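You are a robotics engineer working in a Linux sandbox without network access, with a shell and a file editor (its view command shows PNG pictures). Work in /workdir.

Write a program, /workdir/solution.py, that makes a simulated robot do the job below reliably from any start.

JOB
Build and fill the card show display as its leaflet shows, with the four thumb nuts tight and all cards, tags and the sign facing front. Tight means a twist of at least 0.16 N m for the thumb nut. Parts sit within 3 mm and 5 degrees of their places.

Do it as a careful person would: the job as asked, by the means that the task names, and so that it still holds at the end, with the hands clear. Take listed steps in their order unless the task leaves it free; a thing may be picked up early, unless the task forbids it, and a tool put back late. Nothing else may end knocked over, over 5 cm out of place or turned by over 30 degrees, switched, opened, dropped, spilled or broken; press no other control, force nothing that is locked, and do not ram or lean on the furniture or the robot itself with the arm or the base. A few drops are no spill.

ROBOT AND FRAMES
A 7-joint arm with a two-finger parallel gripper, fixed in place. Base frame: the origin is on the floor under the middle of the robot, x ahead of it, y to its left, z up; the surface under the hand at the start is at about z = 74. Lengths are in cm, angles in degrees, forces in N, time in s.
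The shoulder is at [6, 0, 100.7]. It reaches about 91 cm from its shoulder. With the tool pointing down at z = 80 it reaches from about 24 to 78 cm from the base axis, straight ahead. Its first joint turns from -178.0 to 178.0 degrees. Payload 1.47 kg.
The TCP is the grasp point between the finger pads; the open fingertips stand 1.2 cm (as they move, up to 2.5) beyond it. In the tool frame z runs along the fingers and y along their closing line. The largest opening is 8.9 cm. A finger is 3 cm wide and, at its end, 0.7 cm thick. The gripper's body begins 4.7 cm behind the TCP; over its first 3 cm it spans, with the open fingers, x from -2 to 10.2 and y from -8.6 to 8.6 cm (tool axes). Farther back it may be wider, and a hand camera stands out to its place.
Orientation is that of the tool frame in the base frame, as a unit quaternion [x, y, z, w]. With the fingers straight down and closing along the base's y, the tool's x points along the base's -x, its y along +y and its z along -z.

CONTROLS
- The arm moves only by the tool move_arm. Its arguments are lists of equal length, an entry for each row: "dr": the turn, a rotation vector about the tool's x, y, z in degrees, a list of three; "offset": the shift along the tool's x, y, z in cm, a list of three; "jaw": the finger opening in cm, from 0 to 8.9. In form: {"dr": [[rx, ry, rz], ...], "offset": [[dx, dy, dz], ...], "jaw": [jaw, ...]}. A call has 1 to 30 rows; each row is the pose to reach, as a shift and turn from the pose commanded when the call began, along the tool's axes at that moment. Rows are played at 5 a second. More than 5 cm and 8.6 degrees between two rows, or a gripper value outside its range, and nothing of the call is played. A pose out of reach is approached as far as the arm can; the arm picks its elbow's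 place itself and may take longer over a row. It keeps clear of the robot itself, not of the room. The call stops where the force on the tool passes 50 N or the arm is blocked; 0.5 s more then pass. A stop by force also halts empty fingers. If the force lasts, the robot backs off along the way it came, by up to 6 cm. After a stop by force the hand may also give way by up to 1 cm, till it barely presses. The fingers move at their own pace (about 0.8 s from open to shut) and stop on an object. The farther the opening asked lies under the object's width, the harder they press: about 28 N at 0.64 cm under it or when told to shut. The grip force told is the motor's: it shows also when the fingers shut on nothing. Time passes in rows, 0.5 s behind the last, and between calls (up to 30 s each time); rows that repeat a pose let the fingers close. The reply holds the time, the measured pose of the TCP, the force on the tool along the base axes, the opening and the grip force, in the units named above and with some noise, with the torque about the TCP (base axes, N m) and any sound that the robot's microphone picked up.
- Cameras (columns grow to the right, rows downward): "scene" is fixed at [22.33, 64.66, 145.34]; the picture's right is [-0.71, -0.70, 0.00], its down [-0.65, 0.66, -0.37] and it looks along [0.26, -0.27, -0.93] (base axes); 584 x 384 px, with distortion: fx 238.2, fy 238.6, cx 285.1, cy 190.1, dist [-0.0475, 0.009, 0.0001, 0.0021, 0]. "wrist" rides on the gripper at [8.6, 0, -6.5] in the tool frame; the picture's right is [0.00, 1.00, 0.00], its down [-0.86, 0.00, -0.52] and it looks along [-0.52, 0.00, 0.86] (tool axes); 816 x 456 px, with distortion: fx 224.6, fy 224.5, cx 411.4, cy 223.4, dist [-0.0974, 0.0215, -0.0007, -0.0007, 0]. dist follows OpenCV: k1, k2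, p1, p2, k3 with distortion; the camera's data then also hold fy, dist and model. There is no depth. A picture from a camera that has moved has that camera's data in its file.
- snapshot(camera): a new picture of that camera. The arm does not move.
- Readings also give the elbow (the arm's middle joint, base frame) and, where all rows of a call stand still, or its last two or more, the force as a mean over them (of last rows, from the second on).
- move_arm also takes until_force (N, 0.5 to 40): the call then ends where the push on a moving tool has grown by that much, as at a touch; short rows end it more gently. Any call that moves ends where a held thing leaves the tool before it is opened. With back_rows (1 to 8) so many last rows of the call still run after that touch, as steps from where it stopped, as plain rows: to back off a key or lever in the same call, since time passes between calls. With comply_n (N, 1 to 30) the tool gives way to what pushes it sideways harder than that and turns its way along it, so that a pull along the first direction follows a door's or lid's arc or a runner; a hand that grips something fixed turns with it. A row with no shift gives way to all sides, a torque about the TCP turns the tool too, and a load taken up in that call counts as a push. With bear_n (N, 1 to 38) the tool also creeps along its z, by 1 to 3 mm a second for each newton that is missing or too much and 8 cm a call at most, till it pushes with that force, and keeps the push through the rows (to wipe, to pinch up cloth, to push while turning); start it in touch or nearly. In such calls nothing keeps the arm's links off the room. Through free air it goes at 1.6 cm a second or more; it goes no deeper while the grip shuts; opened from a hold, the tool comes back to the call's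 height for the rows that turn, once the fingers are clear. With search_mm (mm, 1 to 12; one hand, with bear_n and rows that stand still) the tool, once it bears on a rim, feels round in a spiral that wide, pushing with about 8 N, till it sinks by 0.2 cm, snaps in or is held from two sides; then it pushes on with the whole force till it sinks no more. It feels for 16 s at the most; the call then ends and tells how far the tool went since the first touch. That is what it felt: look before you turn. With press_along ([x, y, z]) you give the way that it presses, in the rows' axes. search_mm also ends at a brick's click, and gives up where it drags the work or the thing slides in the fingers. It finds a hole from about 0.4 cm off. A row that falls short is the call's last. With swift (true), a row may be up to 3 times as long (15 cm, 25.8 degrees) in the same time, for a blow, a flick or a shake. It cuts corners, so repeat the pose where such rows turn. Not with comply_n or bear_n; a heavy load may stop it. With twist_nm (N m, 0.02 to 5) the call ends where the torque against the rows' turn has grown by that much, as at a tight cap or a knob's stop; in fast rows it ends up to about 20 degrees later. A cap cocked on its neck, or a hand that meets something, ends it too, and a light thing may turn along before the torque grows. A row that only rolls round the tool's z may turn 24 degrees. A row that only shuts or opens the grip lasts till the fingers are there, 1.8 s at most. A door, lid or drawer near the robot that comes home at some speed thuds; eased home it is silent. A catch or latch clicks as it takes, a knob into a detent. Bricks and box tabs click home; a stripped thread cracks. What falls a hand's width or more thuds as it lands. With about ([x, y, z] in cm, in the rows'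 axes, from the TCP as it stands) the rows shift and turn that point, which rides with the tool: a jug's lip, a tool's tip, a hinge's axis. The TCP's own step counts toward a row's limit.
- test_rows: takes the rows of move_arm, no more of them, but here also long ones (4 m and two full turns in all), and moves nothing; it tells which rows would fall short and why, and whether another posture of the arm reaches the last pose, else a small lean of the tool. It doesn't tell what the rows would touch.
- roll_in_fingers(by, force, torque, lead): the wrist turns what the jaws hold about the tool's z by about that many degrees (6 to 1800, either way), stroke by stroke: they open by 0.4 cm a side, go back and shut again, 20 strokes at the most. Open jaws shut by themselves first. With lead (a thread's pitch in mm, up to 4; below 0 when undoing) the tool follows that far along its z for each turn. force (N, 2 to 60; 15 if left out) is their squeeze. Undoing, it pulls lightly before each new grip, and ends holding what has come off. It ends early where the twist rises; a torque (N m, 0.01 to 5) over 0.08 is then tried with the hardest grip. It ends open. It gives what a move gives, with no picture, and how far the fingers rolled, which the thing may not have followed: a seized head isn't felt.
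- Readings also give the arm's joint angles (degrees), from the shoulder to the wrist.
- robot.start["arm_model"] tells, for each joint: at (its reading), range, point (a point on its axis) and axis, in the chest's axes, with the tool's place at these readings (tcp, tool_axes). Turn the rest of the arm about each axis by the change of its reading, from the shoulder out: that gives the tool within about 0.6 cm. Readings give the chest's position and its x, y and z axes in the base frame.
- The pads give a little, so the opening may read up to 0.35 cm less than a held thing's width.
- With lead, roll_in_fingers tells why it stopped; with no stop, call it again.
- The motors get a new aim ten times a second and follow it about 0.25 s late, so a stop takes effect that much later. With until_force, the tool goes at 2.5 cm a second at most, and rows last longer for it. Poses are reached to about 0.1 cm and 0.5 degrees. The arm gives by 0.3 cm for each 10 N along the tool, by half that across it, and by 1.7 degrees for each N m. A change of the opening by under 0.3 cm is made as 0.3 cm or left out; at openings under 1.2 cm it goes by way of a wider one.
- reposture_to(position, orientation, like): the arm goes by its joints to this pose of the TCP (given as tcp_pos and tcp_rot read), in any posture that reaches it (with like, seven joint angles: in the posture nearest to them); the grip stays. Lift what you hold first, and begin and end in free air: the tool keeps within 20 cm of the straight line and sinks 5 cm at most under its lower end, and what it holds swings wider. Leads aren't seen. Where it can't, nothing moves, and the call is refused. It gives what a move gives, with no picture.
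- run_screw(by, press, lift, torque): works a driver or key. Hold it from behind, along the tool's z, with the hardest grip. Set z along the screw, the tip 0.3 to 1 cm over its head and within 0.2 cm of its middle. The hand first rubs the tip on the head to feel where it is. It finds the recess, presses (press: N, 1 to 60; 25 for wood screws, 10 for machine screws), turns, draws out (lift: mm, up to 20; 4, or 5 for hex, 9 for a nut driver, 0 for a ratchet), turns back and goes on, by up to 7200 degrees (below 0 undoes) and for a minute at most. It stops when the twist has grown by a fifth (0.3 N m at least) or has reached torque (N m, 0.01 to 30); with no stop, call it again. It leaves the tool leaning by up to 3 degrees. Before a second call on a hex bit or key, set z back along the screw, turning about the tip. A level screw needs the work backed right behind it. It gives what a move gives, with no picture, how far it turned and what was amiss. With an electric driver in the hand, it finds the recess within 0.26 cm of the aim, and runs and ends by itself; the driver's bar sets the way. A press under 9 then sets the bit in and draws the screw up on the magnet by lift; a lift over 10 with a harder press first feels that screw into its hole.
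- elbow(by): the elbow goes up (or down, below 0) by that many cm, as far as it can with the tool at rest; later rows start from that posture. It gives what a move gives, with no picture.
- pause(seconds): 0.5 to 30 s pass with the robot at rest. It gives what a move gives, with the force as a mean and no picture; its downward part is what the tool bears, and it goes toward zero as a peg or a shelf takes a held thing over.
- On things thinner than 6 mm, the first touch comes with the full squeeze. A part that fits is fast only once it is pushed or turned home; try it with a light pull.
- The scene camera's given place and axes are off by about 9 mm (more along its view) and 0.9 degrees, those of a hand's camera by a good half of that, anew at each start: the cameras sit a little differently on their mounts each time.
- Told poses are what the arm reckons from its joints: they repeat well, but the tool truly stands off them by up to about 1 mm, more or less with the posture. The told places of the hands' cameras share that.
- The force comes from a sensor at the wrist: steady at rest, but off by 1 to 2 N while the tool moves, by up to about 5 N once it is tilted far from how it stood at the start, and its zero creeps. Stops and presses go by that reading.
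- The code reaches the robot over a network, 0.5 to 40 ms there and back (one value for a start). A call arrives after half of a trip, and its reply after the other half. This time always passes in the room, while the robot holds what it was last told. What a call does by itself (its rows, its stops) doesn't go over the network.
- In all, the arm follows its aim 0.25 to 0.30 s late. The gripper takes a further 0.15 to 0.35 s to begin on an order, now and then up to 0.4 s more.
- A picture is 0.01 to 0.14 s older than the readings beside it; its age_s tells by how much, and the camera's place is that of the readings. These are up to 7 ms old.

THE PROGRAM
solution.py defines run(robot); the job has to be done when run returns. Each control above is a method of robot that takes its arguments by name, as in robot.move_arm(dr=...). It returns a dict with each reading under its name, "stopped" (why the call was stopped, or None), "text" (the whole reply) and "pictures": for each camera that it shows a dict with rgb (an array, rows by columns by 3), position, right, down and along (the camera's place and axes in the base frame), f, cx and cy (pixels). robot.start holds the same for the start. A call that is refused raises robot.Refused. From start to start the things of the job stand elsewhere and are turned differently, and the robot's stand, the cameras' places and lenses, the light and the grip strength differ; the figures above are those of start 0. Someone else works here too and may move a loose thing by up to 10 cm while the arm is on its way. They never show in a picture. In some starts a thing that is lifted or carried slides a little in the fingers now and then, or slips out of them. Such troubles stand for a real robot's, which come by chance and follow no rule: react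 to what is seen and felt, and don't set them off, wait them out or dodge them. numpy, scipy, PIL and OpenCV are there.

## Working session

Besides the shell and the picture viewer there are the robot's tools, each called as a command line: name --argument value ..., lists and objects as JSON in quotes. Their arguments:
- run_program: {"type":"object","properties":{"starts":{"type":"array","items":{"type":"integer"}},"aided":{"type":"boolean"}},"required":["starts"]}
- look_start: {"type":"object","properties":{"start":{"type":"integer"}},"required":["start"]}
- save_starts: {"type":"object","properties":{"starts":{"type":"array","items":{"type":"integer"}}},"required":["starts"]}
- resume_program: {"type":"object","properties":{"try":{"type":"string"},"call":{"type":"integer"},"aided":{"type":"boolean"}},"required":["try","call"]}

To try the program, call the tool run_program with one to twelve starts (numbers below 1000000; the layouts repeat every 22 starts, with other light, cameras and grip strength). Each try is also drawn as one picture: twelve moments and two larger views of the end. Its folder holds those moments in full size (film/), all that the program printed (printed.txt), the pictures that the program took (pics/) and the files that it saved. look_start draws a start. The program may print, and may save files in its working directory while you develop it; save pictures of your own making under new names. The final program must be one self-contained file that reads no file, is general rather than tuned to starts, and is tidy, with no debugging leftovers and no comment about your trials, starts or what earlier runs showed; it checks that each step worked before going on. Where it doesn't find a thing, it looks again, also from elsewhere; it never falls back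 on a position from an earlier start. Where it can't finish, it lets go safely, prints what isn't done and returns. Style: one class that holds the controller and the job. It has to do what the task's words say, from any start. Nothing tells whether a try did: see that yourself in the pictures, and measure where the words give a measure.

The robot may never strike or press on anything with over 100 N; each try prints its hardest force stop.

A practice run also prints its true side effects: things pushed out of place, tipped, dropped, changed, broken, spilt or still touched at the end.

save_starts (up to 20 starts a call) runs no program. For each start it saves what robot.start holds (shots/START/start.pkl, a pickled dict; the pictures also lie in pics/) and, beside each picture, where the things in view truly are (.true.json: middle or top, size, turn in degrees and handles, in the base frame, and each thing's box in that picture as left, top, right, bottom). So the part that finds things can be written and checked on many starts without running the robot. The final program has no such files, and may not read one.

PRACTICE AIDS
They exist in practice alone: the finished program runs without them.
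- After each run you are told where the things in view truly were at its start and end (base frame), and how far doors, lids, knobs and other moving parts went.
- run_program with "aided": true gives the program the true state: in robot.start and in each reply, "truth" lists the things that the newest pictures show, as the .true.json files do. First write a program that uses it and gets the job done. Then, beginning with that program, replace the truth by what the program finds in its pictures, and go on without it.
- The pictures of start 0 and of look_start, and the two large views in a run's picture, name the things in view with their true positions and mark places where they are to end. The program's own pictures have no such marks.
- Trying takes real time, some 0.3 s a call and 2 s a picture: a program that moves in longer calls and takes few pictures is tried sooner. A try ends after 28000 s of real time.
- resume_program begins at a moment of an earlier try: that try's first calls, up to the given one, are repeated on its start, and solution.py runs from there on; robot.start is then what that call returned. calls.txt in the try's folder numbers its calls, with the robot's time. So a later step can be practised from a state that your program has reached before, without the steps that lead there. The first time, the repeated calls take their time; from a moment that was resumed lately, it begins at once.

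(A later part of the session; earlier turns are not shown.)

```bash
cd /workdir; cat src/50_find.py src/55_lost.py
```

```text
    # ------------------------------------------------------------------ finding things

    def overhead(self, bearing, distance=50.0):
        return self.hand(self.around(bearing, distance, SURVEY_HEIGHT), bearing + 180.0, 25.0)

    def survey(self, shift=0.0):
        """Pictures of the whole table from above."""
        views = []
        for bearing in (25.0, 70.0, -20.0):
            self.travel(self.overhead(bearing + shift, 50.0 - abs(shift) / 3.0))
            views.append(self.look())
        return views

    def best_view(self, thing, views):
        return max(views, key=lambda view: len(self.seen_edges(thing, view)[0])
                   / norm(self.camera(view)[:3, 3] - thing.pose[:3, 3]))

    def holder_slots(self, kind):
        """The tray whose holders take a kind of part, and the parts' poses on it."""
        return ("kit tray" if kind == "side" else "card tray",
                [self.pose(x, y, TRAY_TOP, 90.0 * (kind == "side")) for x, y in HOLDERS.get(kind, [])])

    def stock(self, station):
        """The parts that stand in a tray's holders at first."""
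        return [self.new_thing(kind, station.pose @ slot) for kind in HOLDERS
                for tray, slots in [self.holder_slots(kind)] for slot in slots if tray == station.kind]

    def locate(self, whole, views, middle, radius):
        """The pose of the plinth or a tray with all it carries, or None."""
        found = []

        def weigh(pose):
            whole.pose = pose
            view = self.best_view(whole, views)
            self.settle(whole, [view], 0.9)
            found.append((self.fit(whole, [view], (0.5, 0.5, 0.5, 0.7, 0.7, 2.0)), len(found), whole.pose))

        others = [self.named[kind] for kind in STATIONS if kind in self.named and kind != whole.kind]
        for pose in self.spots(whole.shape, self.table, views, middle, radius, range(0, 360, 4), 0.4, 6):
            if all(norm(pose[:2, 3] - other.pose[:2, 3]) > 18.0 for other in others):
                weigh(pose)
                weigh(pose @ self.pose(yaw=180.0))
        if found and whole.kind == "card tray":
            likeliest = max(found)[2]
            for slots in (-2, -1, 1, 2):
                weigh(likeliest @ self.pose(y=4.6 * slots))
        self.log("station", whole.kind, np.sort([f[0] for f in found])[::-1][:5])
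        if not found or max(found)[0] < (0.7 if len(whole.members) == 1 else 0.5):
            return None
        return self.level(max(found)[2], self.table)

    def search(self, station):
        """Finds the plinth or a tray anew, first close by where it was and then farther out."""
        self.log("SEARCH", station.name)
        point = station.pose[:3, 3]
        for radius, distance, turns in ((14.0, 32.0, (-60.0, 60.0)), (30.0, 38.0, (0.0, 120.0, -120.0))):
            views = [self.view_of(point, distance, turn, 10.0) for turn in turns]
            pose = self.locate(self.group(station, self.carried(station)), views, point, radius)
            if pose is not None:
                return self.relocate(station, pose)
        raise RuntimeError(f"the {station.name} can't be found")

    def level(self, pose, height):
        return self.pose(*pose[:2, 3], height, self.yaw_of(pose))

    def find_leaflet(self, views):
        """The leaflet leans back behind the work; it matters as an obstacle."""
        trays = [self.named[kind].pose for kind in ("card tray", "kit tray")]
        middle, row = (trays[0][:3, 3] + trays[1][:3, 3]) / 2, trays[1][:3, 3] - trays[0][:3, 3]
        foot = self.pose(*middle, np.degrees(np.arctan2(row[1], row[0]))) @ self.pose(y=17.0)
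        leaflet = self.new_thing("leaflet", foot @ self.pose(roll=-LEAFLET_LEAN))
        self.sweep(leaflet, views, (24.0, 14.0, 0, 0, 0, 24.0), (49, 29, 1, 1, 1, 17), foot, 2.5)
        foot = self.level(leaflet.pose, self.table)
        self.sweep(leaflet, views, (1.5, 1.5, 0, 0, 0, 3.0), (11, 11, 1, 1, 1, 7), foot)
        support = self.fit(leaflet, views, (1.0, 1.0, 0.3, 3.0, 0.3, 2.0), foot)
        self.log("leaflet", support, self.between(self.pose(*middle, self.yaw_of(trays[1])), leaflet.pose))
        return leaflet

    def vantage(self, point, distance, turn=0.0, tilt=20.0):
        """A free tool pose whose camera looks at point; with turn 0 it faces the robot."""
        tool = self.hand(point, self.bearing(self.pose(*point)) + 180.0 + turn, tilt)
        camera = tool @ self.mount
        tool = self.within_reach(self.shifted(tool, point - distance * camera[:3, 2] - camera[:3, 3]))
        while self.distance(tool) < 26.0 or self.stretch(tool) < ARM_FOLD:
            tool = self.shifted(tool, 0.05 * (tool[:3, 3] - self.shoulder) * [1.0, 1.0, 0.0])
        while tool[2, 3] < SURVEY_HEIGHT and self.clearance([tool], self.jaw, self.load())[0] < 3.0:
            tool = self.within_reach(self.shifted(tool, Z))
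        return tool

    def view_of(self, point, distance, turn=0.0, tilt=20.0):
        self.travel(self.vantage(point, distance, turn, tilt))
        return self.look()

    def sights(self, thing, count):
        """Pictures of a thing from some directions, all different, that show much of it."""
        point, options = self.carry(thing.pose, thing.shape.boxes.mean((0, 1))), []
        for turn, tilt in itertools.product(range(-135, 136, 15), (0.0, 25.0)):
            tool = self.vantage(point, 17.0 + SIZES[thing.kind][2] / 2, turn, tilt)
            view = SimpleNamespace(**{**vars(self.view), "told": tool @ self.mount, "tool": tool, "opening": self.jaw})
            sight = view.told[:3, 3] - point
            options.append((len(self.seen_edges(thing, view)[0]) / norm(sight), turn, sight / norm(sight), tool))
        chosen = []
        for option in sorted(options, key=lambda option: -option[0]):
            if len(chosen) < count and all(norm(option[2] - other[2]) > 0.3 for other in chosen):
                chosen.append(option)
        views = []
        for *_, tool in sorted(chosen, key=lambda option: option[1]):
            self.travel(tool)
            views.append(self.look())
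        return views

    def calibrate(self, overviews):
        """Finds how the camera sits on its mount, from views of the plinth from all sides."""
        plinth, spread = self.named["plinth"], (1.0, 1.0, 0.05, 0.1, 0.1, 2.0)
        for _ in range(3):
            views = [self.view_of(plinth.pose[:3, 3], *angle) for angle in (
                (24.0, -125.0, 15.0), (21.0, -45.0, 0.0), (27.0, 45.0, 32.0), (22.0, 125.0, 10.0))]
            self.mount_error = np.eye(4)
            self.settle(plinth, views[-1:], 1.5)
            plinth.pose = self.level(plinth.pose, self.table)
            self.fit(plinth, views, spread, radii=(12.0, 8.0, 5.0, 3.0, 2.0, 1.5), calibrate=True)
            self.fit(plinth, views + overviews, spread, radii=(4.0, 4.0, 3.0, 2.0, 1.5, 1.5), calibrate=True)
            supports = [self.support(plinth, [view]) for view in views + [self.best_view(plinth, overviews)]]
            self.log("calibrate", np.array(supports), self.between(np.eye(4), self.mount_error), plinth.pose[:3, 3])
            if np.median(supports) > 0.75 and min(supports) > 0.5:
                self.table = plinth.pose[2, 3]
                for thing in self.standing(plinth):
                    thing.pose = self.shifted(thing.pose, (self.table - TABLE) * Z)
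                return
            self.search(plinth)
            overviews = self.survey()
        raise RuntimeError("the camera can't be calibrated on the plinth")

    def loose_parts(self, kind, views, middle, radius, count):
        """The rails or nuts that lie about middle, best first, with their support."""
        shape, found = self.shapes[kind], []
        turns, cell = (range(0, 180, 3), 0.3) if kind == "rail" else ([0.0], 0.15)
        for foot in (self.table + TRAY_TOP, self.table):
            for pose in self.spots(shape, foot, views, middle, radius, turns, cell, 2 * count + 2):
                thing = self.new_thing(kind, pose)
                found.append((self.refit(thing, views, rough=True), len(found), thing))
        parts = []
        self.log("loose", kind, np.sort([f[0] for f in found])[::-1][:12])
        for support, _, thing in sorted(found, reverse=True):
            others = parts + [t for t in self.standing() if t.kind == kind]
            if kind == "nut" and abs(thing.pose[2, 3] - self.ground(thing.pose)) > 0.4:
                continue
            if support > 0.55 and all(norm(thing.pose[:2, 3] - t.pose[:2, 3]) > 2.2 for t in others):
                parts.append(thing)
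        return parts[:count]

    def ground(self, pose):
        """The height of the tray or the table under a pose."""
        for kind in ("kit tray", "card tray"):
            if (np.abs(self.between(self.named[kind].pose, pose)[:2]) < (12.0, 15.0)).all():
                return self.table + TRAY_TOP
        return self.table

    def refit(self, thing, views, rough=False):
        """Fits a loose part anew; a rail may lie askew on the tray's rim."""
        if thing.kind == "rail" and thing.carrier is None:
            top = thing.pose @ self.pose(z=2.2)
            if rough:
                self.sweep(thing, views, (0.6, 0.6, 0.6, 0, 3.0, 2.0), (5, 7, 5, 1, 5, 5), top)
                self.sweep(thing, views, (0, 0.2, 0.2, 15.0, 0, 0), (1, 5, 5, 11, 1, 1), thing.pose @ self.pose(z=2.2))
            return self.fit(thing, views, (0.4, 0.4, 0.3, 5.0, 1.5, 2.0) if rough else (0.3, 0.3, 0.1, 1.0, 0.3, 1.0),
                            radii=(3.0, 2.5, 1.5, 1.5))
        if thing.kind == "rail" or thing.kind == "nut" and thing.pose[2, 2] > 0.99:
            return self.settle(thing, views, 0.6 if rough else 0.3, 0.0 if thing.kind == "nut" else 2.0)
        return self.fit(thing, views, (0.1, 0.1, 0.03, 0.3, 0.3, 1.0),
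                        self.pose(*self.carry(thing.pose, self.weight_point(thing))))

    def colour(self, thing, views):
        """The colour along a card's or a tag's top and upper rim."""
        length, thickness, height = SIZES[thing.kind]
        points = self.carry(thing.pose, np.array([(x * length, y * thickness, height - drop)
                                                  for x in np.linspace(-0.4, 0.4, 9)
                                                  for y, drop in ((0.0, 0.0), (-0.5, 0.2))]))
        return np.median(np.vstack([self.sample(view.image, self.project(view, points[None]))[0]
                                    for view in views]), axis=0)

    def name_by_colour(self, views):
        for kind in ("card", "tag"):
            parts = [t for t in self.things if t.kind == kind]
            names = [name for name in COLOURS if name.endswith(kind)]
            seen, known = np.array([self.colour(p, views) for p in parts]), np.array([COLOURS[n] for n in names])
            for i, j in zip(*linear_sum_assignment(norm(self.hue(seen)[:, None] - self.hue(known), axis=2))):
                parts[i].name = names[j]
            self.log("colours", [p.name for p in parts])

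    def take_stock(self, kind):
        """Looks at a tray from close by."""
        tray = self.named[kind]
        for _ in range(3):
            views = [self.view_of(tray.pose[:3, 3] + 3.0 * Z, 31.0, turn, 10.0) for turn in (-65.0, 65.0)]
            if self.align(tray, views, 1.2):
                return views
            self.search(tray)
        raise RuntimeError(f"the {kind} isn't where it is seen")

    def align(self, station, views, slack=0.45):
        """Refits the plinth or a tray with what stands firm on it; tells whether it is where it was."""
        self.relocate(station, self.level(station.pose, self.table))
        whole = self.group(station, [part for part in self.carried(station)
                                     if station.kind != "plinth" or part.kind in ("side", "rail", "nut")])
        self.settle(whole, views, slack, 2.0)
        support = self.fit(whole, views, (0.2, 0.2, 0.1, 0.1, 0.1, 1.0), radii=(1.5, 1.5))
        self.log("  align", station.name, support, self.support(whole, views, True), self.between(station.pose, whole.pose))
        if support > 0.45:
            self.relocate(station, whole.pose)
        return support > 0.45

    def explore(self):
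        """Finds the plinth, the trays and every part."""
        self.unwind(25.0)
        for shift in (0.0, 20.0, -20.0):
            views = self.survey(shift)
            for kind in [kind for kind in STATIONS if kind not in self.named]:
                station = self.new_thing(kind, np.eye(4))
                station.pose = self.locate(self.group(station, self.stock(station)), views,
                                           self.around(30.0, 28.0, 0.0), 72.0)
                if station.pose is not None:
                    self.add_thing(station, kind)
            if len(self.named) == 3:
                break
        else:
            raise RuntimeError("the plinth and the two trays weren't all found")
        for kind in ("card tray", "kit tray"):
            for part in self.stock(self.named[kind]):
                self.add_thing(part).carrier = self.named[kind]
        self.add_thing(self.find_leaflet(views))
        self.calibrate(views)
        self.name_by_colour(self.take_stock("card tray"))
        views = self.take_stock("kit tray")
        for kind, count in (("rail", 2), ("nut", 4)):
            for part in self.loose_parts(kind, views, self.named["kit tray"].pose[:3, 3], 24.0, count):
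                self.add_thing(part)
                self.log(kind, self.support(part, views), self.between(self.named["kit tray"].pose, part.pose), part.pose[:3, 3])


    # ------------------------------------------------------------------ finding a part that fell

    @staticmethod
    def hue(colours):
        """Colours without their brightness."""
        logs = np.log(np.asarray(colours, np.float32) + 20.0)
        return logs - logs.mean(-1, keepdims=True)

    def clues(self, part, view):
        """A view's edge field and how like the part's each pixel's colour is, known things left out."""
        colour = COLOURS[part.kind if part.kind in COLOURS else part.name]
        unlike = (norm(self.hue(view.image) - self.hue(colour), axis=2) / (0.09 + 0.2 * norm(self.hue(colour)))) ** 2
        unlike += (np.log((view.image.mean(2) + 20.0) / (np.mean(colour) + 20.0)) / 0.8) ** 2
        alike, strange = np.exp(-unlike / 2).astype(np.float32), np.ones(unlike.shape, np.float32)
        for thing in self.standing() + [self.fingers(view)]:
            _, pixels, normals, _ = self.seen_edges(thing, view)
            along = 4.0 * normals[:, ::-1] * [-1.0, 1.0]
            cv2.polylines(strange, list(np.rint(np.stack([pixels - along, pixels + along], 1)).astype(np.int32)),
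                          False, 0.25, 2)
            if len(pixels) and thing.shape is part.shape and part.kind not in FLAT:
                cv2.fillConvexPoly(alike, cv2.convexHull(np.rint(pixels).astype(np.int32)), 0.0)
        return np.dstack([self.edge_field(view.image, view.faint, 0.5) * strange[..., None], alike])

    def heights(self, points, part, cell=0.2):
        """The height of whatever, other than a part, is known to lie under each of some points."""
        low = points.reshape(-1, 3).min(0)[:2]
        cells = np.rint((points[..., :2] - low) / cell).astype(int)
        chart = np.full(cells.reshape(-1, 2).max(0)[::-1] + 1, self.table, np.float32)
        signs = np.array(list(itertools.product((-1.0, 1.0), repeat=3)))
        boxes = self.solids([(t.shape.boxes, t.pose) for t in self.standing(part) if t.kind != "leaflet"])
        corners = [middle + (signs * half) @ axes.T for middle, axes, half in zip(*boxes)]
        for box in sorted(corners, key=lambda box: box[:, 2].max()):
            outline = cv2.convexHull(np.rint((box[:, :2] - low) / cell).astype(np.int32))
            cv2.fillConvexPoly(chart, outline, float(box[:, 2].max()))
        return chart[cells[..., 1], cells[..., 0]]

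    def guesses(self, part, spread, count):
        """Random poses in which a part may have come to rest; most parts fall over their foot."""
        dice, middle = self.dice, self.weight_point(part)
        rolls = np.choose(dice.integers(4, size=count), [
            dice.normal(0.0, 12.0, count), dice.uniform(-180.0, 180.0, count),
            dice.normal(95.0, 15.0, count), dice.normal(-95.0, 15.0, count)])
        if part.kind in LYING:
            rolls = dice.choice(LYING[part.kind], count)
        wild = dice.random((2, count)) < (1.0 if part.kind == "nut" else 0.25)
        yaws = self.yaw_of(part.pose) + np.where(wild[0], dice.uniform(-180.0, 180.0, count),
                                                 dice.normal(0.0, 6.0, count))
        pitches = dice.normal(0.0, 3.0, count) * (1.0 + 3.0 * wild[1]) * (part.kind != "nut")
        poses = np.tile(np.eye(4), (count, 1, 1))
        poses[:, :3, :3] = Rotation.from_euler("ZYX", np.c_[yaws, pitches, rolls], degrees=True).as_matrix()
        poses[:, :3, 3] = self.carry(part.pose, middle) - poses[:, :3, :3] @ middle
        poses[:, :2, 3] += dice.normal(0.0, spread, (count, 2)) * dice.choice((0.3, 1.0), (count, 1))
        outline = part.shape.edges[::1 + len(part.shape.edges) // 50, :3]
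        points = outline @ poses[:, :3, :3].transpose(0, 2, 1) + poses[:, None, :3, 3]
        sunk = (np.abs(rolls) < 12.0) * dice.uniform(-0.7, 1.3, count).clip(0.0, 1.0)
        poses[:, 2, 3] += (self.heights(points, part) - points[..., 2]).max(1) - sunk * HOLDER_DEPTH.get(part.kind, 0.0)
        return poses

    def likeness(self, part, poses, views, fields, samples):
        """How well each of many poses of a part meets the edge fields of some views."""
        edges = part.shape.edges[self.dice.permutation(len(part.shape.edges))[:samples]].astype(np.float32)
        scores = []
        for some in np.array_split(poses, 1 + len(poses) // 4000):
            turns = some[:, :3, :3].transpose(0, 2, 1)
            points, along = edges[:, :3] @ turns + some[:, None, :3, 3], edges[:, 3:6] @ turns
            inner = points - 0.17 * (edges[:, 6:9] + edges[:, 9:12]) @ turns
            found = total = 0.0
            for view, field in zip(views, fields):
                camera = self.camera(view)
                sight = (turns @ (camera[:3, 3] - some[:, :3, 3])[..., None])[..., 0]
                facing = np.maximum(*(sight @ edges[:, face].T for face in (slice(6, 9), slice(9, 12)))) > 0.0
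                local, run = (points - camera[:3, 3]) @ camera[:3, :3], along @ camera[:3, :3]
                u, v = (run[..., i] * local[..., 2] - local[..., i] * run[..., 2] for i in (0, 1))
                seen = self.sample(field, self.project(view, points))
                edge = (seen[..., 0] * (v * v - u * u) - seen[..., 1] * 2 * u * v) / (u * u + v * v + 1e-6)
                alike = self.sample(field, self.project(view, inner))[..., 2]
                found += (facing * (edge * (0.25 + 0.75 * alike) + (0.5 if part.kind == "nut" else 0.1) * alike)).sum(1)
                total += facing.sum(1)
            scores.append(found / np.maximum(total, 1))
        return np.concatenate(scores)

    def likely_poses(self, part, views, clues, spread):
        """The best few of many guessed poses, each of which has climbed toward the pictures."""
        poses = np.vstack([part.pose[None], self.guesses(part, spread, 60000)])
        middle = self.weight_point(part)
        freedom = np.repeat([1.0, 140.0 / max(SIZES[part.kind])], 3)
        if part.kind == "nut":
            freedom[2:5] = 0.0
        for blur, keep, brood, step in ((3.0, 1500, 1, 0.0), (2.5, 600, 14, 0.35), (2.0, 250, 24, 0.25),
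                                        (1.5, 100, 40, 0.15), (1.0, 60, 60, 0.1), (1.0, 30, 60, 0.05)):
            fields = [cv2.GaussianBlur(field, (0, 0), blur) for field in clues]
            steps = self.dice.normal(0.0, step, (len(poses), brood, 6)) * freedom
            steps[:, 0] = 0.0
            moves = self.twists(steps.reshape(-1, 6)).reshape(-1, brood, 4, 4)
            places = (poses[:, :3, :3] @ middle + poses[:, :3, 3])[:, None] + steps[..., :3]
            poses = moves @ poses[:, None]
            poses[..., :3, 3] = places - poses[..., :3, :3] @ middle
            scores = self.likeness(part, poses.reshape(-1, 4, 4), views, fields, 80 if step else 40).reshape(-1, brood)
            order = np.argsort(-scores.max(1))
            best = order, scores.argmax(1)[order]
            sorts = np.rint(np.c_[places[best] / 0.7, 2.5 * poses[best][:, :3, 2]])
            first = np.sort(np.unique(sorts, axis=0, return_index=True)[1])[:keep]
            poses = poses[best][first]
        return list(poses)

    def likeliest(self, part, views, spread, hints):
        """A stand-in at the pose that the pictures bear out best, and its support."""
        clues, found = [self.clues(part, view) for view in views], []
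        fields = [cv2.GaussianBlur(field, (0, 0), 1.0) for field in clues]
        middle, tilt = self.weight_point(part), 2.5 if part.kind == "nut" else 5.0
        others = [self.carry(t.pose, middle) for t in self.standing() if t.kind == part.kind]
        for pose in hints + [part.pose] + self.likely_poses(part, views, clues, spread):
            probe = self.probe(part)
            probe.pose = pose
            support = self.fit(probe, views, (0.3, 0.3, 0.2, tilt, tilt, 6.0),
                               self.pose(*self.carry(pose, middle)), (3.0, 2.0, 1.5, 1.5))
            if all(norm(self.carry(probe.pose, middle) - other) > 1.0 for other in others):
                score = support + self.likeness(part, probe.pose[None], views, fields, 200)[0]
                found.append((score + 0.03 * probe.pose[2, 2], support, probe))
        self.log("  likeliest", *["%.2f/%.2f/%d" % (f[0], f[1], np.degrees(np.arccos(f[2].pose[2, 2]))) for f in sorted(found, key=lambda f: -f[0])[:5]])
        return max(found, key=lambda option: option[0], default=(0.0, 0.0, part))[1:]

    def bedded(self, part, pose):
        """The pose, tipped a little till the part rests on what lies under it, if that is near."""
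        middle, outline = self.weight_point(part), part.shape.edges[:, :3]
        levers = np.array([norm(np.cross(axis, outline - middle), axis=1).max() for axis in (X, Y, Z)])
        tips = self.dice.normal(0.0, 0.2, (3000, 3)) * self.dice.random((3000, 1))
        turns = Rotation.from_rotvec((tips / levers) @ pose[:3, :3].T * [1.0, 1.0, 0.0]).as_matrix() @ pose[:3, :3]
        points = self.carry(pose, middle) + (outline - middle) @ turns.transpose(0, 2, 1)
        rises = (self.heights(points, part, 0.1) - points[..., 2]).max(1)
        best = np.argmin(rises + 0.15 * norm(tips, axis=1))
        if abs(rises[best]) > 0.3:
            return pose
        bedded = np.eye(4)
        bedded[:3] = np.c_[turns[best], self.carry(pose, middle) - turns[best] @ middle + rises[best] * Z]
        return bedded

    def misprint(self, probe, views):
        """How badly the print on a flat part's faces agrees with its pose."""
        length, thickness, height = SIZES[probe.kind]
        levels, total = np.linspace(0.08, 0.92, 15), 0.0
        for view in views:
            sight = self.carry(inv(probe.pose), self.camera(view)[:3, 3]) - height / 2 * Z
            points = self.carry(probe.pose, np.stack(np.broadcast_arrays(
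                np.linspace(-0.35, 0.35, 40) * length, np.sign(sight[1]) * thickness / 2,
                levels[:, None] * height), -1))
            shown = ~self.hidden(view, points.reshape(-1, 3), probe).reshape(len(levels), -1).any(1)
            grey = np.log(self.sample(view.image, self.project(view, points)).mean(2) + 10.0)
            ink = np.minimum(1.0, (grey - cv2.blur(grey, (15, 1))).std(1) / 0.08)
            low, high = PRINT[probe.kind][int(sight[1] > 0.0)]
            total += (shown * (ink - (low < levels) * (levels < high)) ** 2).mean() * (sight[1] / norm(sight)) ** 2
        return total

    def turned_right(self, part, pose, views):
        """Of the poses with the same outline, the one that the print and the former pose speak for."""
        if part.kind == "nut":
            return pose @ self.pose(yaw=np.degrees(np.arctan2(-pose[2, 0], pose[2, 1])))
        if part.kind not in FLAT:
            return pose
        middle, options = self.pose(z=SIZES[part.kind][2] / 2), []
        for yaw, roll in itertools.product((0.0, 180.0), repeat=2):
            probe = self.probe(part)
            probe.pose = pose @ middle @ self.pose(yaw=yaw, roll=roll) @ inv(middle)
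            kept = (probe.pose[:3, :3] * part.pose[:3, :3]).sum(0) @ (0.03, 0.0, 0.015)
            options.append((self.misprint(probe, views) - kept, probe.pose))
        self.log("  print", np.array([option[0] for option in options]))
        return min(options, key=lambda option: option[0])[1]

    def free_slots(self, kind, part):
        """The tray with a kind's holders, and the slots in it that hold nothing but this part."""
        name, slots = self.holder_slots(kind)
        tray = self.named[name]
        return tray, [slot for slot in slots
                      if all(norm((tray.pose @ slot - t.pose)[:3, 3]) > 1.5 for t in self.standing(part))]

    def sits_in(self, part, seat):
        x, y, z = self.between(seat, part.pose)[:3]
        along, up = (seat[:3, :3].T @ part.pose[:3, axis] for axis in (0, 2))
        return (np.hypot(x, y) < 0.4 and -0.4 < z < HOME.get(part.kind, 0.3) and up[2] > 0.985
                and (part.kind == "nut" or along[0] > 0.998))

    def find_lost(self, step):
        """Finds the part that isn't where it was: in its seat, in a holder or wherever it fell."""
        part, self.jaw = self.lost, OPEN
        point = np.r_[part.pose[:2, 3], self.table + 1.0 + SIZES[part.kind][2] / 2]
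        self.log("LOST", part.name or part.kind, point)
        for distance, spread, turns in ((26.0, 5.0, (-110.0, 0.0, 110.0)), (40.0, 14.0, (-135.0, -45.0, 45.0, 135.0))):
            views = [self.view_of(point, distance, turn, 10.0) for turn in turns]
            for station in map(self.named.get, STATIONS):
                if norm(station.pose[:2, 3] - point[:2]) < 22.0 and not self.align(station, views, 1.2):
                    self.search(station)
            tray, slots = self.free_slots(part.kind, part)
            hints = [self.seat(step)] + [tray.pose @ slot for slot in slots]
            if part.kind in LYING:
                hints += [other.pose for other in self.loose_parts(part.kind, views, point, 5.0 + 2.0 * spread, 1)]
            _, probe = self.likeliest(part, views, spread, hints)
            close = self.sights(probe, 3)
            support, probe = self.likeliest(probe, close, 0.7, hints)
            if support > 0.55:
                break
        else:
            raise RuntimeError("it can't be found")
        part.pose = self.turned_right(part, self.bedded(part, probe.pose), close + views)
        part.name, part.carrier, self.lost = None if part.kind in COLOURS else part.name, None, None
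        self.log("  found", support, int(np.degrees(np.arccos(part.pose[2, 2]))), self.chk(part))
        for slot, yaw in itertools.product(slots, (0.0, 180.0)):
            if self.sits_in(part, tray.pose @ slot @ self.pose(yaw=yaw)):
                part.pose, part.carrier = tray.pose @ slot @ self.pose(yaw=yaw), tray
        if any(self.sits_in(part, seat) for seat in self.twins(part.kind, self.seat(step))):
            self.take_as_placed(part, step)
```

```bash
cd /workdir; cat src/60_hand.py
```

```text
    # ------------------------------------------------------------------ grasps

    def grasps(self, kind):
        """The usual ways to hold a part: the tool's pose in its frame, its width, the opening before."""
        length, thickness, height = SIZES[kind]
        tip, ways = self.fingertip(thickness), []
        if kind == "nut":
            ways = [(4.0 * abs(x), self.hand((0.0, 0.0, 0.25 + tip), heading) @ self.pose(x))
                    for heading in range(0, 360, 15) for x in (0.0, 0.7, -0.7)]
        for heading, sign in ((0.0, 1.0), (180.0, -1.0)) * (kind != "nut"):
            if kind == "side":
                ways += [(abs(lean) / 5.0, self.hand((2.7, 0.0, 5.9), heading, sign * lean) @ self.pose(z=1.5 - tip))
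                         for lean in (0, 10, -10, 20, -20)]
            elif kind == "rail":
                ways += [(abs(x) + 4.0 * (z > 1.0), self.hand((x, 0.0, z + tip), heading))
                         for x in (0.0, 1.5, -1.5, 3.0, -3.0) for z in (0.45, 1.4)]
            elif kind == "card":
                for lean in (0, 10, -10, 20, -20, 30, -30, 45, -45, 60, -60, 75, -75):
                    pads = self.hand((2.5 * np.sin(np.radians(lean)), 0.0, height - 1.6 - abs(lean) / 75.0),
                                     heading, sign * lean)
                    if sign * lean <= 10:
                        ways.append((abs(lean) / 6.0, pads @ self.pose(z=1.5 - tip)))
            else:
                for lean in (0, 10, -10, 20, -20, 30, -30):
                    low = GRIP_HEIGHT[kind] + 1.5 * abs(np.sin(np.radians(lean)))
                    ways.append((abs(lean) / 4.0, self.hand((0.0, 0.0, low), heading, sign * lean)
                                 @ self.pose(z=-tip)))
        spares = ((0.0, 2.8), (2.0, 1.6)) if kind == "card" else ((0.0, 1.6), (2.0, 0.8))
        return [SimpleNamespace(cost=cost + extra, pose=pose, width=thickness, opening=max(1.8, thickness + spare))
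                for cost, pose in ways for extra, spare in spares]

    def strain(self, tool, part, opening, width=None):
        """How awkward it is to take or leave a part at a tool pose; infinite if it can't be."""
        stretch = max(self.stretch(self.shifted(tool, 2.5 * Z)), self.stretch(tool @ self.pose(z=-4.0)))
        if stretch > ARM_SPAN - 0.3 or tool[2, 2] > -0.2 or abs(tool[2, 1]) > 0.7:
            return np.inf
        shut = self.clearance([tool], width or SIZES[part.kind][1], but=[part])[0]
        gaps = self.clearance([tool, self.shifted(tool, 0.9 * Z)], opening, but=[part])
        angles = self.posture(tool) if min(shut, gaps[0]) >= 0.1 else None
        if angles is None or angles[5] < 5.0 or abs(angles[4]) > 130.0:
            return np.inf
        roll = max(abs(angles[6]), abs(angles[6] + self.wrap(self.wrist_roll(tool) - angles[6])))
        if roll > 165.0 and self.lean(tool) > STEEP:
            return np.inf
        failed = sum(norm(self.between(other, tool) / np.repeat([15.0, 20.0], 3)) < 1.0 for other in self.unreached)
        return (6.0 * max(0.0, 1.0 - gaps[1]) + max(0.0, roll - 145.0) / 15.0 + roll / 200.0 + 30.0 * failed
                + max(0.0, angles[3] - 140.0) / 4.0 + max(0.0, 20.0 - angles[5]) / 2.0
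                + 0.7 * max(0.0, stretch - ARM_SPAN + 3.0))

    def seat_strain(self, tool, part):
        """The strain of leaving a part; a nut's strokes should swing the camera past the robot."""
        strain = self.strain(tool, part, self.release_opening(part))
        return strain + (abs(self.wrist_roll(tool) + 90.0) / 10.0 if part.kind == "nut" else 0.0)

    def best_grasp(self, part, seats, start=None):
        """The cost of the cheapest usual grasp that takes a part to one of seats, and that grasp."""
        start = part.pose if start is None else start
        best = np.inf, None
        for grasp in sorted(self.grasps(part.kind), key=lambda grasp: grasp.cost):
            cost = grasp.cost
            if cost < best[0]:
                cost += self.strain(start @ grasp.pose, part, grasp.opening)
            if cost < best[0] and seats:
                cost += min(self.seat_strain(seat @ grasp.pose, part) for seat in seats)
            if cost < best[0]:
                best = cost, grasp
        return best

    @staticmethod
    def release_opening(part):
        return max(1.8, SIZES[part.kind][1] + 1.0)

    # ------------------------------------------------------------------ seats

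    def stud(self, side, level):
        x, z = STUDS[level == "upper"]
        return self.carry(self.named[side + " side"].pose, np.array([x, 0.0, z]))

    def seat(self, step):
        """The pose in which a step's part ends, from where its carriers are now."""
        name, kind, carrier, x, y = step
        base = self.named[carrier].pose
        if kind == "side":
            return base @ self.pose(x, y, PLINTH_TOP - ENTRY[kind], 90.0)
        if kind == "rail":
            left, right = (self.stud(side, name.split()[0]) for side in ("left", "right"))
            return self.pose(*(left + right) / 2, np.degrees(np.arctan2(*(right - left)[1::-1])))
        if kind == "nut":
            level, side, _ = name.split()
            return self.pose(*self.stud(side, level) + SIZES["rail"][2] * Z)
        return base @ self.pose(x, y, PLINTH_TOP - ENTRY[kind])

    def twins(self, kind, pose):
        """The poses that are as good as this one."""
        count = {"rail": 2, "nut": 24}.get(kind, 1)
        return [pose @ self.pose(yaw=360.0 * i / count) for i in range(count)]

    # ------------------------------------------------------------------ taking and setting down

    def update(self, thing, views, rough=False):
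        """Refits a standing thing, with all it carries; tells whether it is where it was."""
        probe = self.probe(thing)
        support = self.refit(probe, views, rough)
        moved = self.between(thing.pose, probe.pose)
        self.log("  update", thing.name or thing.kind, support, self.support(probe, views, True), moved)
        if support < 0.5 or self.support(probe, views, crosswise=True) < 0.35 or norm(moved[:2]) > 0.9:
            return False
        self.relocate(thing, probe.pose)
        return True

    def watch(self, view):
        """Refits the held part in the fingers, where it may have slid or swung."""
        probe, tips = self.probe(self.held), view.tool @ self.pose(z=self.fingertip(self.width) - 0.3)
        probe.pose = view.tool @ self.grip
        self.sweep(probe, [view], (0.4, 0, 1.0, 0, 10.0, 0), (5, 1, 11, 1, 21, 1), tips, 1.5)
        support = self.fit(probe, [view], (0.1, 0.05, 0.2, 0.2, 1.0, 0.2), tips)
        self.log("  watch", support, self.support(probe, [view], True), self.between(view.tool @ self.grip, probe.pose), self.chk())
        if support > 0.5:
            self.grip = inv(view.tool) @ probe.pose

    def held_by_faces(self):
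        return self.width == SIZES[self.held.kind][1]

    def station_of(self, thing):
        return thing if thing.carrier is None else self.station_of(thing.carrier)

    def behind(self, part, grasp):
        """How far a part reaches back from the TCP in a grasp."""
        return -self.carry(inv(grasp.pose), part.shape.edges[:, :3])[:, 2].min()

    def approach(self, part, grasp):
        """Brings the open hand over a part and makes sure of its place."""
        self.log("pick", part.name, grasp.pose[:3, 3], -(part.pose @ grasp.pose)[2, :3], grasp.width, grasp.opening)
        self.jaw = grasp.opening
        back = self.behind(part, grasp) + 5.5 + STUD_LENGTH * (part.kind == "side")
        self.travel(self.within_reach(part.pose @ grasp.pose @ self.pose(z=-back)))
        view = self.look()
        if part.carrier is None and not self.update(part, [view], rough=True):
            self.lost = part
            raise RuntimeError("it isn't where it was")
        if part.carrier is not None and not self.align(self.station_of(part), [view]):
            self.search(self.station_of(part))
            raise RuntimeError("its tray isn't where it was")

    def feel_ground(self, goal, grasp):
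        """The goal, at the height where the shut fingertips just clear what the part lies on."""
        if not self.slide(-1.2 * Z, 0.05, until_force=2.5):
            return goal
        growth = (self.fingertip(grasp.width) - self.fingertip(grasp.opening)) * -goal[2, 2]
        self.log("  ground", self.tool()[2, 3] + growth + 0.05 - goal[2, 3], *self.fm())
        return self.shifted(goal, (self.tool()[2, 3] + growth + 0.05 - goal[2, 3]) * Z)

    def pick(self, part, grasp):
        self.approach(part, grasp)
        goal = part.pose @ grasp.pose
        thin = part.carrier is None and self.clearance([self.shifted(goal, -0.15 * Z)], grasp.width, but=[part])[0] < 0.0
        self.travel(goal @ self.pose(z=-self.behind(part, grasp) - 3.3))
        missed = self.move(self.shifted(goal, 0.5 * thin * Z), 0.4, until_force=6.0)
        if not missed:
            goal = self.feel_ground(goal, grasp) if thin else goal
            self.home_in(goal)
            self.set_jaw(0.0)
            self.log("  gripped", self.opening(), *self.fm(), self.between(goal, self.tool()), np.array(self.now["joint angles"]))
            missed = not 0.9 * grasp.width - 0.08 < self.opening() < grasp.width + 0.15
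        if missed:
            self.set_jaw(grasp.opening)
            self.move(self.within_reach(self.aim @ self.pose(z=-4.0)), 1.0)
            self.lost = part
            raise RuntimeError("the fingers missed it")
        slip = self.between(self.tool(), goal) * [1.0, 0.0, 1.0, 0.0, 1.0, 0.0]
        self.held, self.grip, self.width, part.carrier = part, self.twists(slip) @ inv(grasp.pose), grasp.width, None
        self.slide((HOLDER_DEPTH.get(part.kind, 0.5) + 0.8) * Z, 0.2, comply_n=2.0)
        self.log("  lifted", self.opening(), *self.fm(), self.chk())

    def above(self, seat, height, x=0.0, y=0.0):
        """The tool's pose that holds the part over a seat, x along it and y across it."""
        across = seat[:3, 1]
        return self.shifted(seat, x * np.cross(across, Z) + y * across + height * Z) @ inv(self.grip)

    def height_over(self, seat):
        return (self.tool() @ self.grip - seat)[2, 3]

    def hover(self, seat, carrier, entry):
        """Brings the held part over seat(), as seen from there; gives that seat."""
        part, station = self.held, self.station_of(carrier)
        twin = min(self.twins(part.kind, np.eye(4)),
                   key=lambda twin: self.seat_strain(seat() @ twin @ inv(self.grip), part))
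        for _ in range(3):
            self.travel(self.within_reach(self.above(seat() @ twin, entry + 8.0)))
            if self.align(station, [self.look()]):
                break
            self.search(station)
        else:
            raise RuntimeError(f"the {station.name} isn't where it is seen")
        self.travel(self.above(seat() @ twin, entry + (2.5 if part.kind in HOLDER_DEPTH else 1.8)))
        view = self.look()
        self.log("  held", self.chk())
        if part.kind == "rail" or not self.held_by_faces():
            self.watch(view)
        self.align(station, [view], 0.15)
        if carrier.kind == "rail":
            self.update(carrier, [view])
        return seat() @ twin

    def corners(self, part):
        length, _, height = SIZES[part.kind]
        return np.array([(x, 0.0, z) for x in (-length / 2, length / 2) for z in (0.0, height)])

    @staticmethod
    def weight_point(part):
        return np.array([0.8, 0.0, 2.9]) if part.kind == "side" else SIZES[part.kind][2] / 2 * Z

    def touch_rim(self, seat, rim, pitch, gap):
        """Touches down beside the slot with the held part pitched; gives its supposed pose then."""
        pose = seat @ self.pose(pitch=pitch)
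        lowest = self.carry(pose, self.corners(self.held))[:, 2].min()
        self.move(self.above(pose, rim + gap - lowest, y=RIM_ASIDE[self.held.kind]), 1.0)
        if not self.slide(-(gap + 0.8 + abs(pitch) / 5.0) * Z, 0.08, until_force=3.0):
            raise RuntimeError("the slot's rim isn't felt")
        touch = self.tool() @ self.grip
        self.slide((0.5 + abs(pitch) / 5.0) * Z, 0.5)
        return touch

    def feel_foot(self, seat, entry, gap, thorough):
        """Feels how far the held part has slid and swung in the fingers, by its foot's corners."""
        corners, pitches = self.corners(self.held), np.arange(-6.0, 6.1, 0.25)
        rim = self.carry(seat, corners)[:, 2].min() + entry
        weight = self.weight_point(self.held)
        swings = [self.pose(*weight, pitch=pitch) @ self.pose(*-weight) for pitch in pitches]
        for _ in range(5):
            touches, pitch = [self.touch_rim(seat, rim, 0.0, gap)], 0.0
            slid = self.carry(touches[0], corners)[:, 2].min() - rim
            self.log("  rim", slid, self.chk())
            if self.held.kind != "nut" and self.held_by_faces() and (thorough or slid > 0.12):
                touches += [self.touch_rim(seat, rim + slid, pitch, 0.7) for pitch in (6.0, -6.0)]
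                lowest = np.array([[self.carry(touch @ swing, corners)[:, 2].min() for touch in touches]
                                   for swing in swings])
                best = np.argmin(lowest.std(1) + 0.002 * np.abs(pitches))
                self.grip, slid, pitch = self.grip @ swings[best], lowest[best].mean() - rim, pitches[best]
                self.log("  swung", pitch, lowest[best] - rim)
            self.grip = inv(self.tool()) @ self.shifted(self.tool() @ self.grip, -slid * Z)
            self.log("  felt", self.chk())
            if abs(pitch) < 3.0:
                return
            gap, thorough = 1.0, True

    def tap_in(self, seat, entry, taps, home):
        """Taps the held part round its seat till it goes in, and pushes it down to home."""
        jams = 0
        for x, y in taps:
            self.home_in(self.above(seat, entry + 0.35, x, y), 0.07, 0.25 if self.held.kind == "rail" else 0.35)
            self.slide(-0.9 * Z, 0.05, until_force=4.5)
            self.log("  tap", np.array([x, y]), self.height_over(seat) - entry)
            if self.height_over(seat) < entry - 0.13:
                self.slide(-(self.height_over(seat) + 0.5) * Z, 0.1, until_force=6.5, comply_n=2.0)
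                self.log("  home", self.between(seat, self.tool() @ self.grip), *self.fm())
                if self.height_over(seat) < home:
                    return True
            depth = entry - self.height_over(seat)
            self.slide(max(0.3, depth + 0.35) * Z, 0.2, comply_n=2.0)
            jams += depth > 0.4
            if jams == 2 or depth < -0.2:
                break
        return False

    def slot_in(self, seat, entry):
        """Stands the held side, card, tag or sign in its slot."""
        rounds = [TAPS[:9], TAPS[:25], TAPS[:25], TAPS] if self.held_by_faces() else [EDGE_TAPS]
        for attempt, taps in enumerate(rounds):
            self.feel_foot(seat, entry, 1.0 if attempt else 2.5, attempt > 0)
            if self.tap_in(seat, entry, taps, 0.25):
                return
        raise RuntimeError("it doesn't go into its slot")

    def start_nut(self, seat):
        """Sets the held nut on the first turn of its stud."""
        self.feel_foot(seat, ENTRY["nut"], 1.5, False)
        if not self.tap_in(seat, ENTRY["nut"], TAPS[:9], HOME["nut"]):
            self.home_in(self.above(seat, ENTRY["nut"] + 0.3))
            self.rows(np.zeros((3, 6)), bear_n=8.0, search_mm=4.0)
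            self.log("  search", self.between(seat, self.tool() @ self.grip))
            if self.height_over(seat) > HOME["nut"]:
                raise RuntimeError("it doesn't go onto its stud")

    def tighten(self, nut):
        """Rolls a started nut down its stud, and makes sure that it takes the twist."""
        self.jaw = SIZES["nut"][1] + 1.2
        goal = min((self.hand(nut.pose[:3, 3] + (0.85 + self.fingertip(2.4)) * Z, heading)
                    for heading in range(0, 360, 15)), key=lambda tool: self.seat_strain(tool, nut))
        self.travel(self.shifted(goal, 3.5 * Z))
        if self.move(goal, 0.5, until_force=6.0):
            raise RuntimeError("the fingers met something")
        self.home_in(goal)
        for _ in range(6):
            reply = self.call("roll_in_fingers", by=1800.0, force=15.0, torque=NUT_TWIST, lead=1.0)
            self.log("  roll", reply["text"].split("]]")[-1].split("\n"), self.between(nut.pose, self.tool()))
            if reply["stopped"]:
                self.set_jaw(0.0)
                nut.loose = not self.move(self.aim @ self.pose(yaw=12.0), twist_nm=0.18)
                self.log("  tight", not nut.loose, *self.fm())
                self.set_jaw(SIZES["nut"][1] + 1.0)
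                if not nut.loose:
                    return self.release(nut, SIZES["nut"][1])
        raise RuntimeError("it doesn't get tight")

    def release(self, part, width):
        """Opens a little first, so that the fingers steady the part, and draws the hand back."""
        self.held = None
        if part.kind in HOLDER_DEPTH:
            self.set_jaw(width + 0.3)
            self.call("pause", seconds=0.5)
        self.set_jaw(np.clip(width + 1.0, 1.8, OPEN))
        self.move(self.within_reach(self.aim @ self.pose(z=-7.0 if part.kind == "side" else -4.0)), 1.0)

    # ------------------------------------------------------------------ standing parts steady

    @staticmethod
    def sway(part, lean, height):
        """How far back a flat part is at some height when it leans on its slot's rim."""
        return np.sign(lean) * PLAY / 2 + (height - ENTRY[part.kind]) * np.tan(np.radians(lean))

    def nudge(self, part, tool, lean):
        """The tool's pose, shifted across a flat part so that one finger pushes it to this lean."""
        _, thickness, height = SIZES[part.kind]
        local, opening, way = inv(part.pose) @ tool, self.release_opening(part), np.sign(lean)
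        pad = self.carry(local, np.array([
            (x, -way * np.sign(local[1, 1]) * opening / 2, self.fingertip(opening) - back)
            for x in (-1.4, 1.4) for back in np.linspace(0.1, 3.0, 30)]))
        pad = pad[pad[:, 2] < height]
        gaps = way * (self.sway(part, lean, pad[:, 2]) - pad[:, 1]) - thickness / 2
        return self.shifted(tool, way * gaps.min() * part.pose[:3, 1])

    def straddle(self, part):
        """A free tool pose with the fingertips on both sides of a flat part's top, or None."""
        opening, height = self.release_opening(part), SIZES[part.kind][2]
        options = []
        for heading, roll, tilt in itertools.product((0.0, 180.0), (0, 15, 25, 32, 40, -15, -25, -32, -40),
                                                     (0, 10, -10, 20, -20)):
            tips = self.pose(roll=roll) @ self.hand((0.0, 0.0, 0.0), heading, tilt)
            tips[2, 3] = height - 0.65 - opening / 2 * abs(tips[2, 1]) + 1.3 * abs(tips[2, 0])
            options.append((abs(roll) / 4.0 + abs(tilt) / 4.0,
                            part.pose @ tips @ self.pose(z=-self.fingertip(opening))))
        best = np.inf, None
        for cost, tool in sorted(options, key=lambda option: option[0]):
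            if cost < best[0]:
                cost += self.strain(tool, part, opening)
            if cost < best[0]:
                way = [self.nudge(part, tool, lean) for lean in self.leans(part)] + [tool @ self.pose(z=-3.0)]
                if self.clearance(way, opening, but=[part]).min() > 0.25:
                    best = cost, tool
        return best[1]

    @staticmethod
    def full_lean(part):
        return np.degrees(PLAY / ENTRY[part.kind])

    def leans(self, part):
        return -0.75 * self.full_lean(part), RESTING_LEAN

    def steady(self, part, tool, top, trim):
        """Leaves a flat part, whose top stands off by top, resting lightly on its slot's back rim.

        Bolt upright it only balances on its thin foot, and the least jolt would tip it as far as
        the slot lets it. A push to the front levers its foot to the back; then it is pushed back,
        farther by trim.
        """
        tool = (self.nudge(part, tool, 0.01) + self.nudge(part, tool, -0.01)) / 2
        start = self.shifted(tool, top * part.pose[:3, 1])
        self.jaw = self.release_opening(part)
        self.travel(self.within_reach(start @ self.pose(z=-3.0)))
        if self.move(start, 0.5, until_force=4.0):
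            raise RuntimeError("the fingers met something")
        for lean in self.leans(part):
            goal = self.shifted(self.nudge(part, tool, lean), (lean > 0.0) * trim * part.pose[:3, 1])
            self.move(goal, 0.15, until_force=4.0)
            self.log("  nudge", lean, self.between(goal, self.tool())[:3], self.chk(part))
        self.move(self.shifted(tool, self.sway(part, lean, SIZES[part.kind][2]) * part.pose[:3, 1]), 0.3)
        self.move(self.within_reach(self.aim @ self.pose(z=-4.0)), 1.0)

    def stance(self, part, views):
        """How far back the top of a part in its seat stands off, or None if it isn't seen there."""
        self.align(self.station_of(part), views, 0.3)
        pivot, found = part.pose @ self.pose(z=ENTRY[part.kind] / 2), []
        for lean in np.linspace(-1.0, 1.0, 13) if part.kind in FLAT else [0.0]:
            probe = self.probe(part)
            probe.pose = pivot @ self.pose(roll=lean * self.full_lean(part)) @ inv(pivot) @ part.pose
            if part.kind not in FLAT:
                self.sweep(probe, views, (0, 0, 0.3, 0, 0, 0), (1, 1, 5, 1, 1, 1))
            support = self.fit(probe, views, (0.1, 0.05, 0.15, 0.1 + 0.9 * (part.kind in FLAT), 0.3, 0.5), pivot)
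            found.append((support, self.between(part.pose, probe.pose @ self.pose(z=SIZES[part.kind][2]))[1]))
        support, top = max(found)
        self.log("  stance", part.name, support, top, self.chk(part))
        return top if support > 0.5 else None

    def over(self, part):
        """A free tool pose just above a part, with the camera in line with it, or None."""
        tools = [part.pose @ self.hand((0.0, 0.0, part.shape.boxes[:, 1, 2].max() + height), heading)
                 for heading in (0.0, 180.0) for height in (5.5, 7.5)]
        tools = [tool for tool in map(self.within_reach, tools)
                 if self.clearance([tool], self.jaw)[0] > 1.2 and self.stretch(tool) > ARM_FOLD]
        return min(tools, default=None, key=lambda tool: self.strain(tool, part, self.jaw) + tool[2, 3] / 2.0
                   + norm(self.between(self.aim, tool)[3:]) / 60.0)

    def examine(self, part):
        """The stance of a part in its seat. From above alone, a thin top's two edges look alike."""
        tool, views, top = self.over(part), [], None
        if tool is not None:
            self.travel(tool)
            views.append(self.look())
        if views and part.kind not in ("tag", "sign"):
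            top = self.stance(part, views)
        if top is None:
            top = self.stance(part, views + self.sights(part, 3 - len(views)))
        if top is None:
            self.lost = self.named.pop(part.name)
            raise RuntimeError("it isn't seen in its place")
        return top

    def inspect(self, part):
        """Makes sure that a part sits in its seat, and sets it right; one that still leans stays loose."""
        top, trim = self.examine(part), 0.0
        if part.kind not in FLAT:
            return
        limit = self.sway(part, LEAN_LIMIT[part.kind], SIZES[part.kind][2])
        for _ in range(8):
            tool = self.straddle(part) if part.loose or abs(top) > limit else None
            if tool is None:
                break
            self.steady(part, tool, top, trim)
            top, part.loose = self.examine(part), False
            trim = np.clip(trim - 0.04 * np.sign(top), -0.15, 0.15)
        part.loose = abs(top) > limit
```

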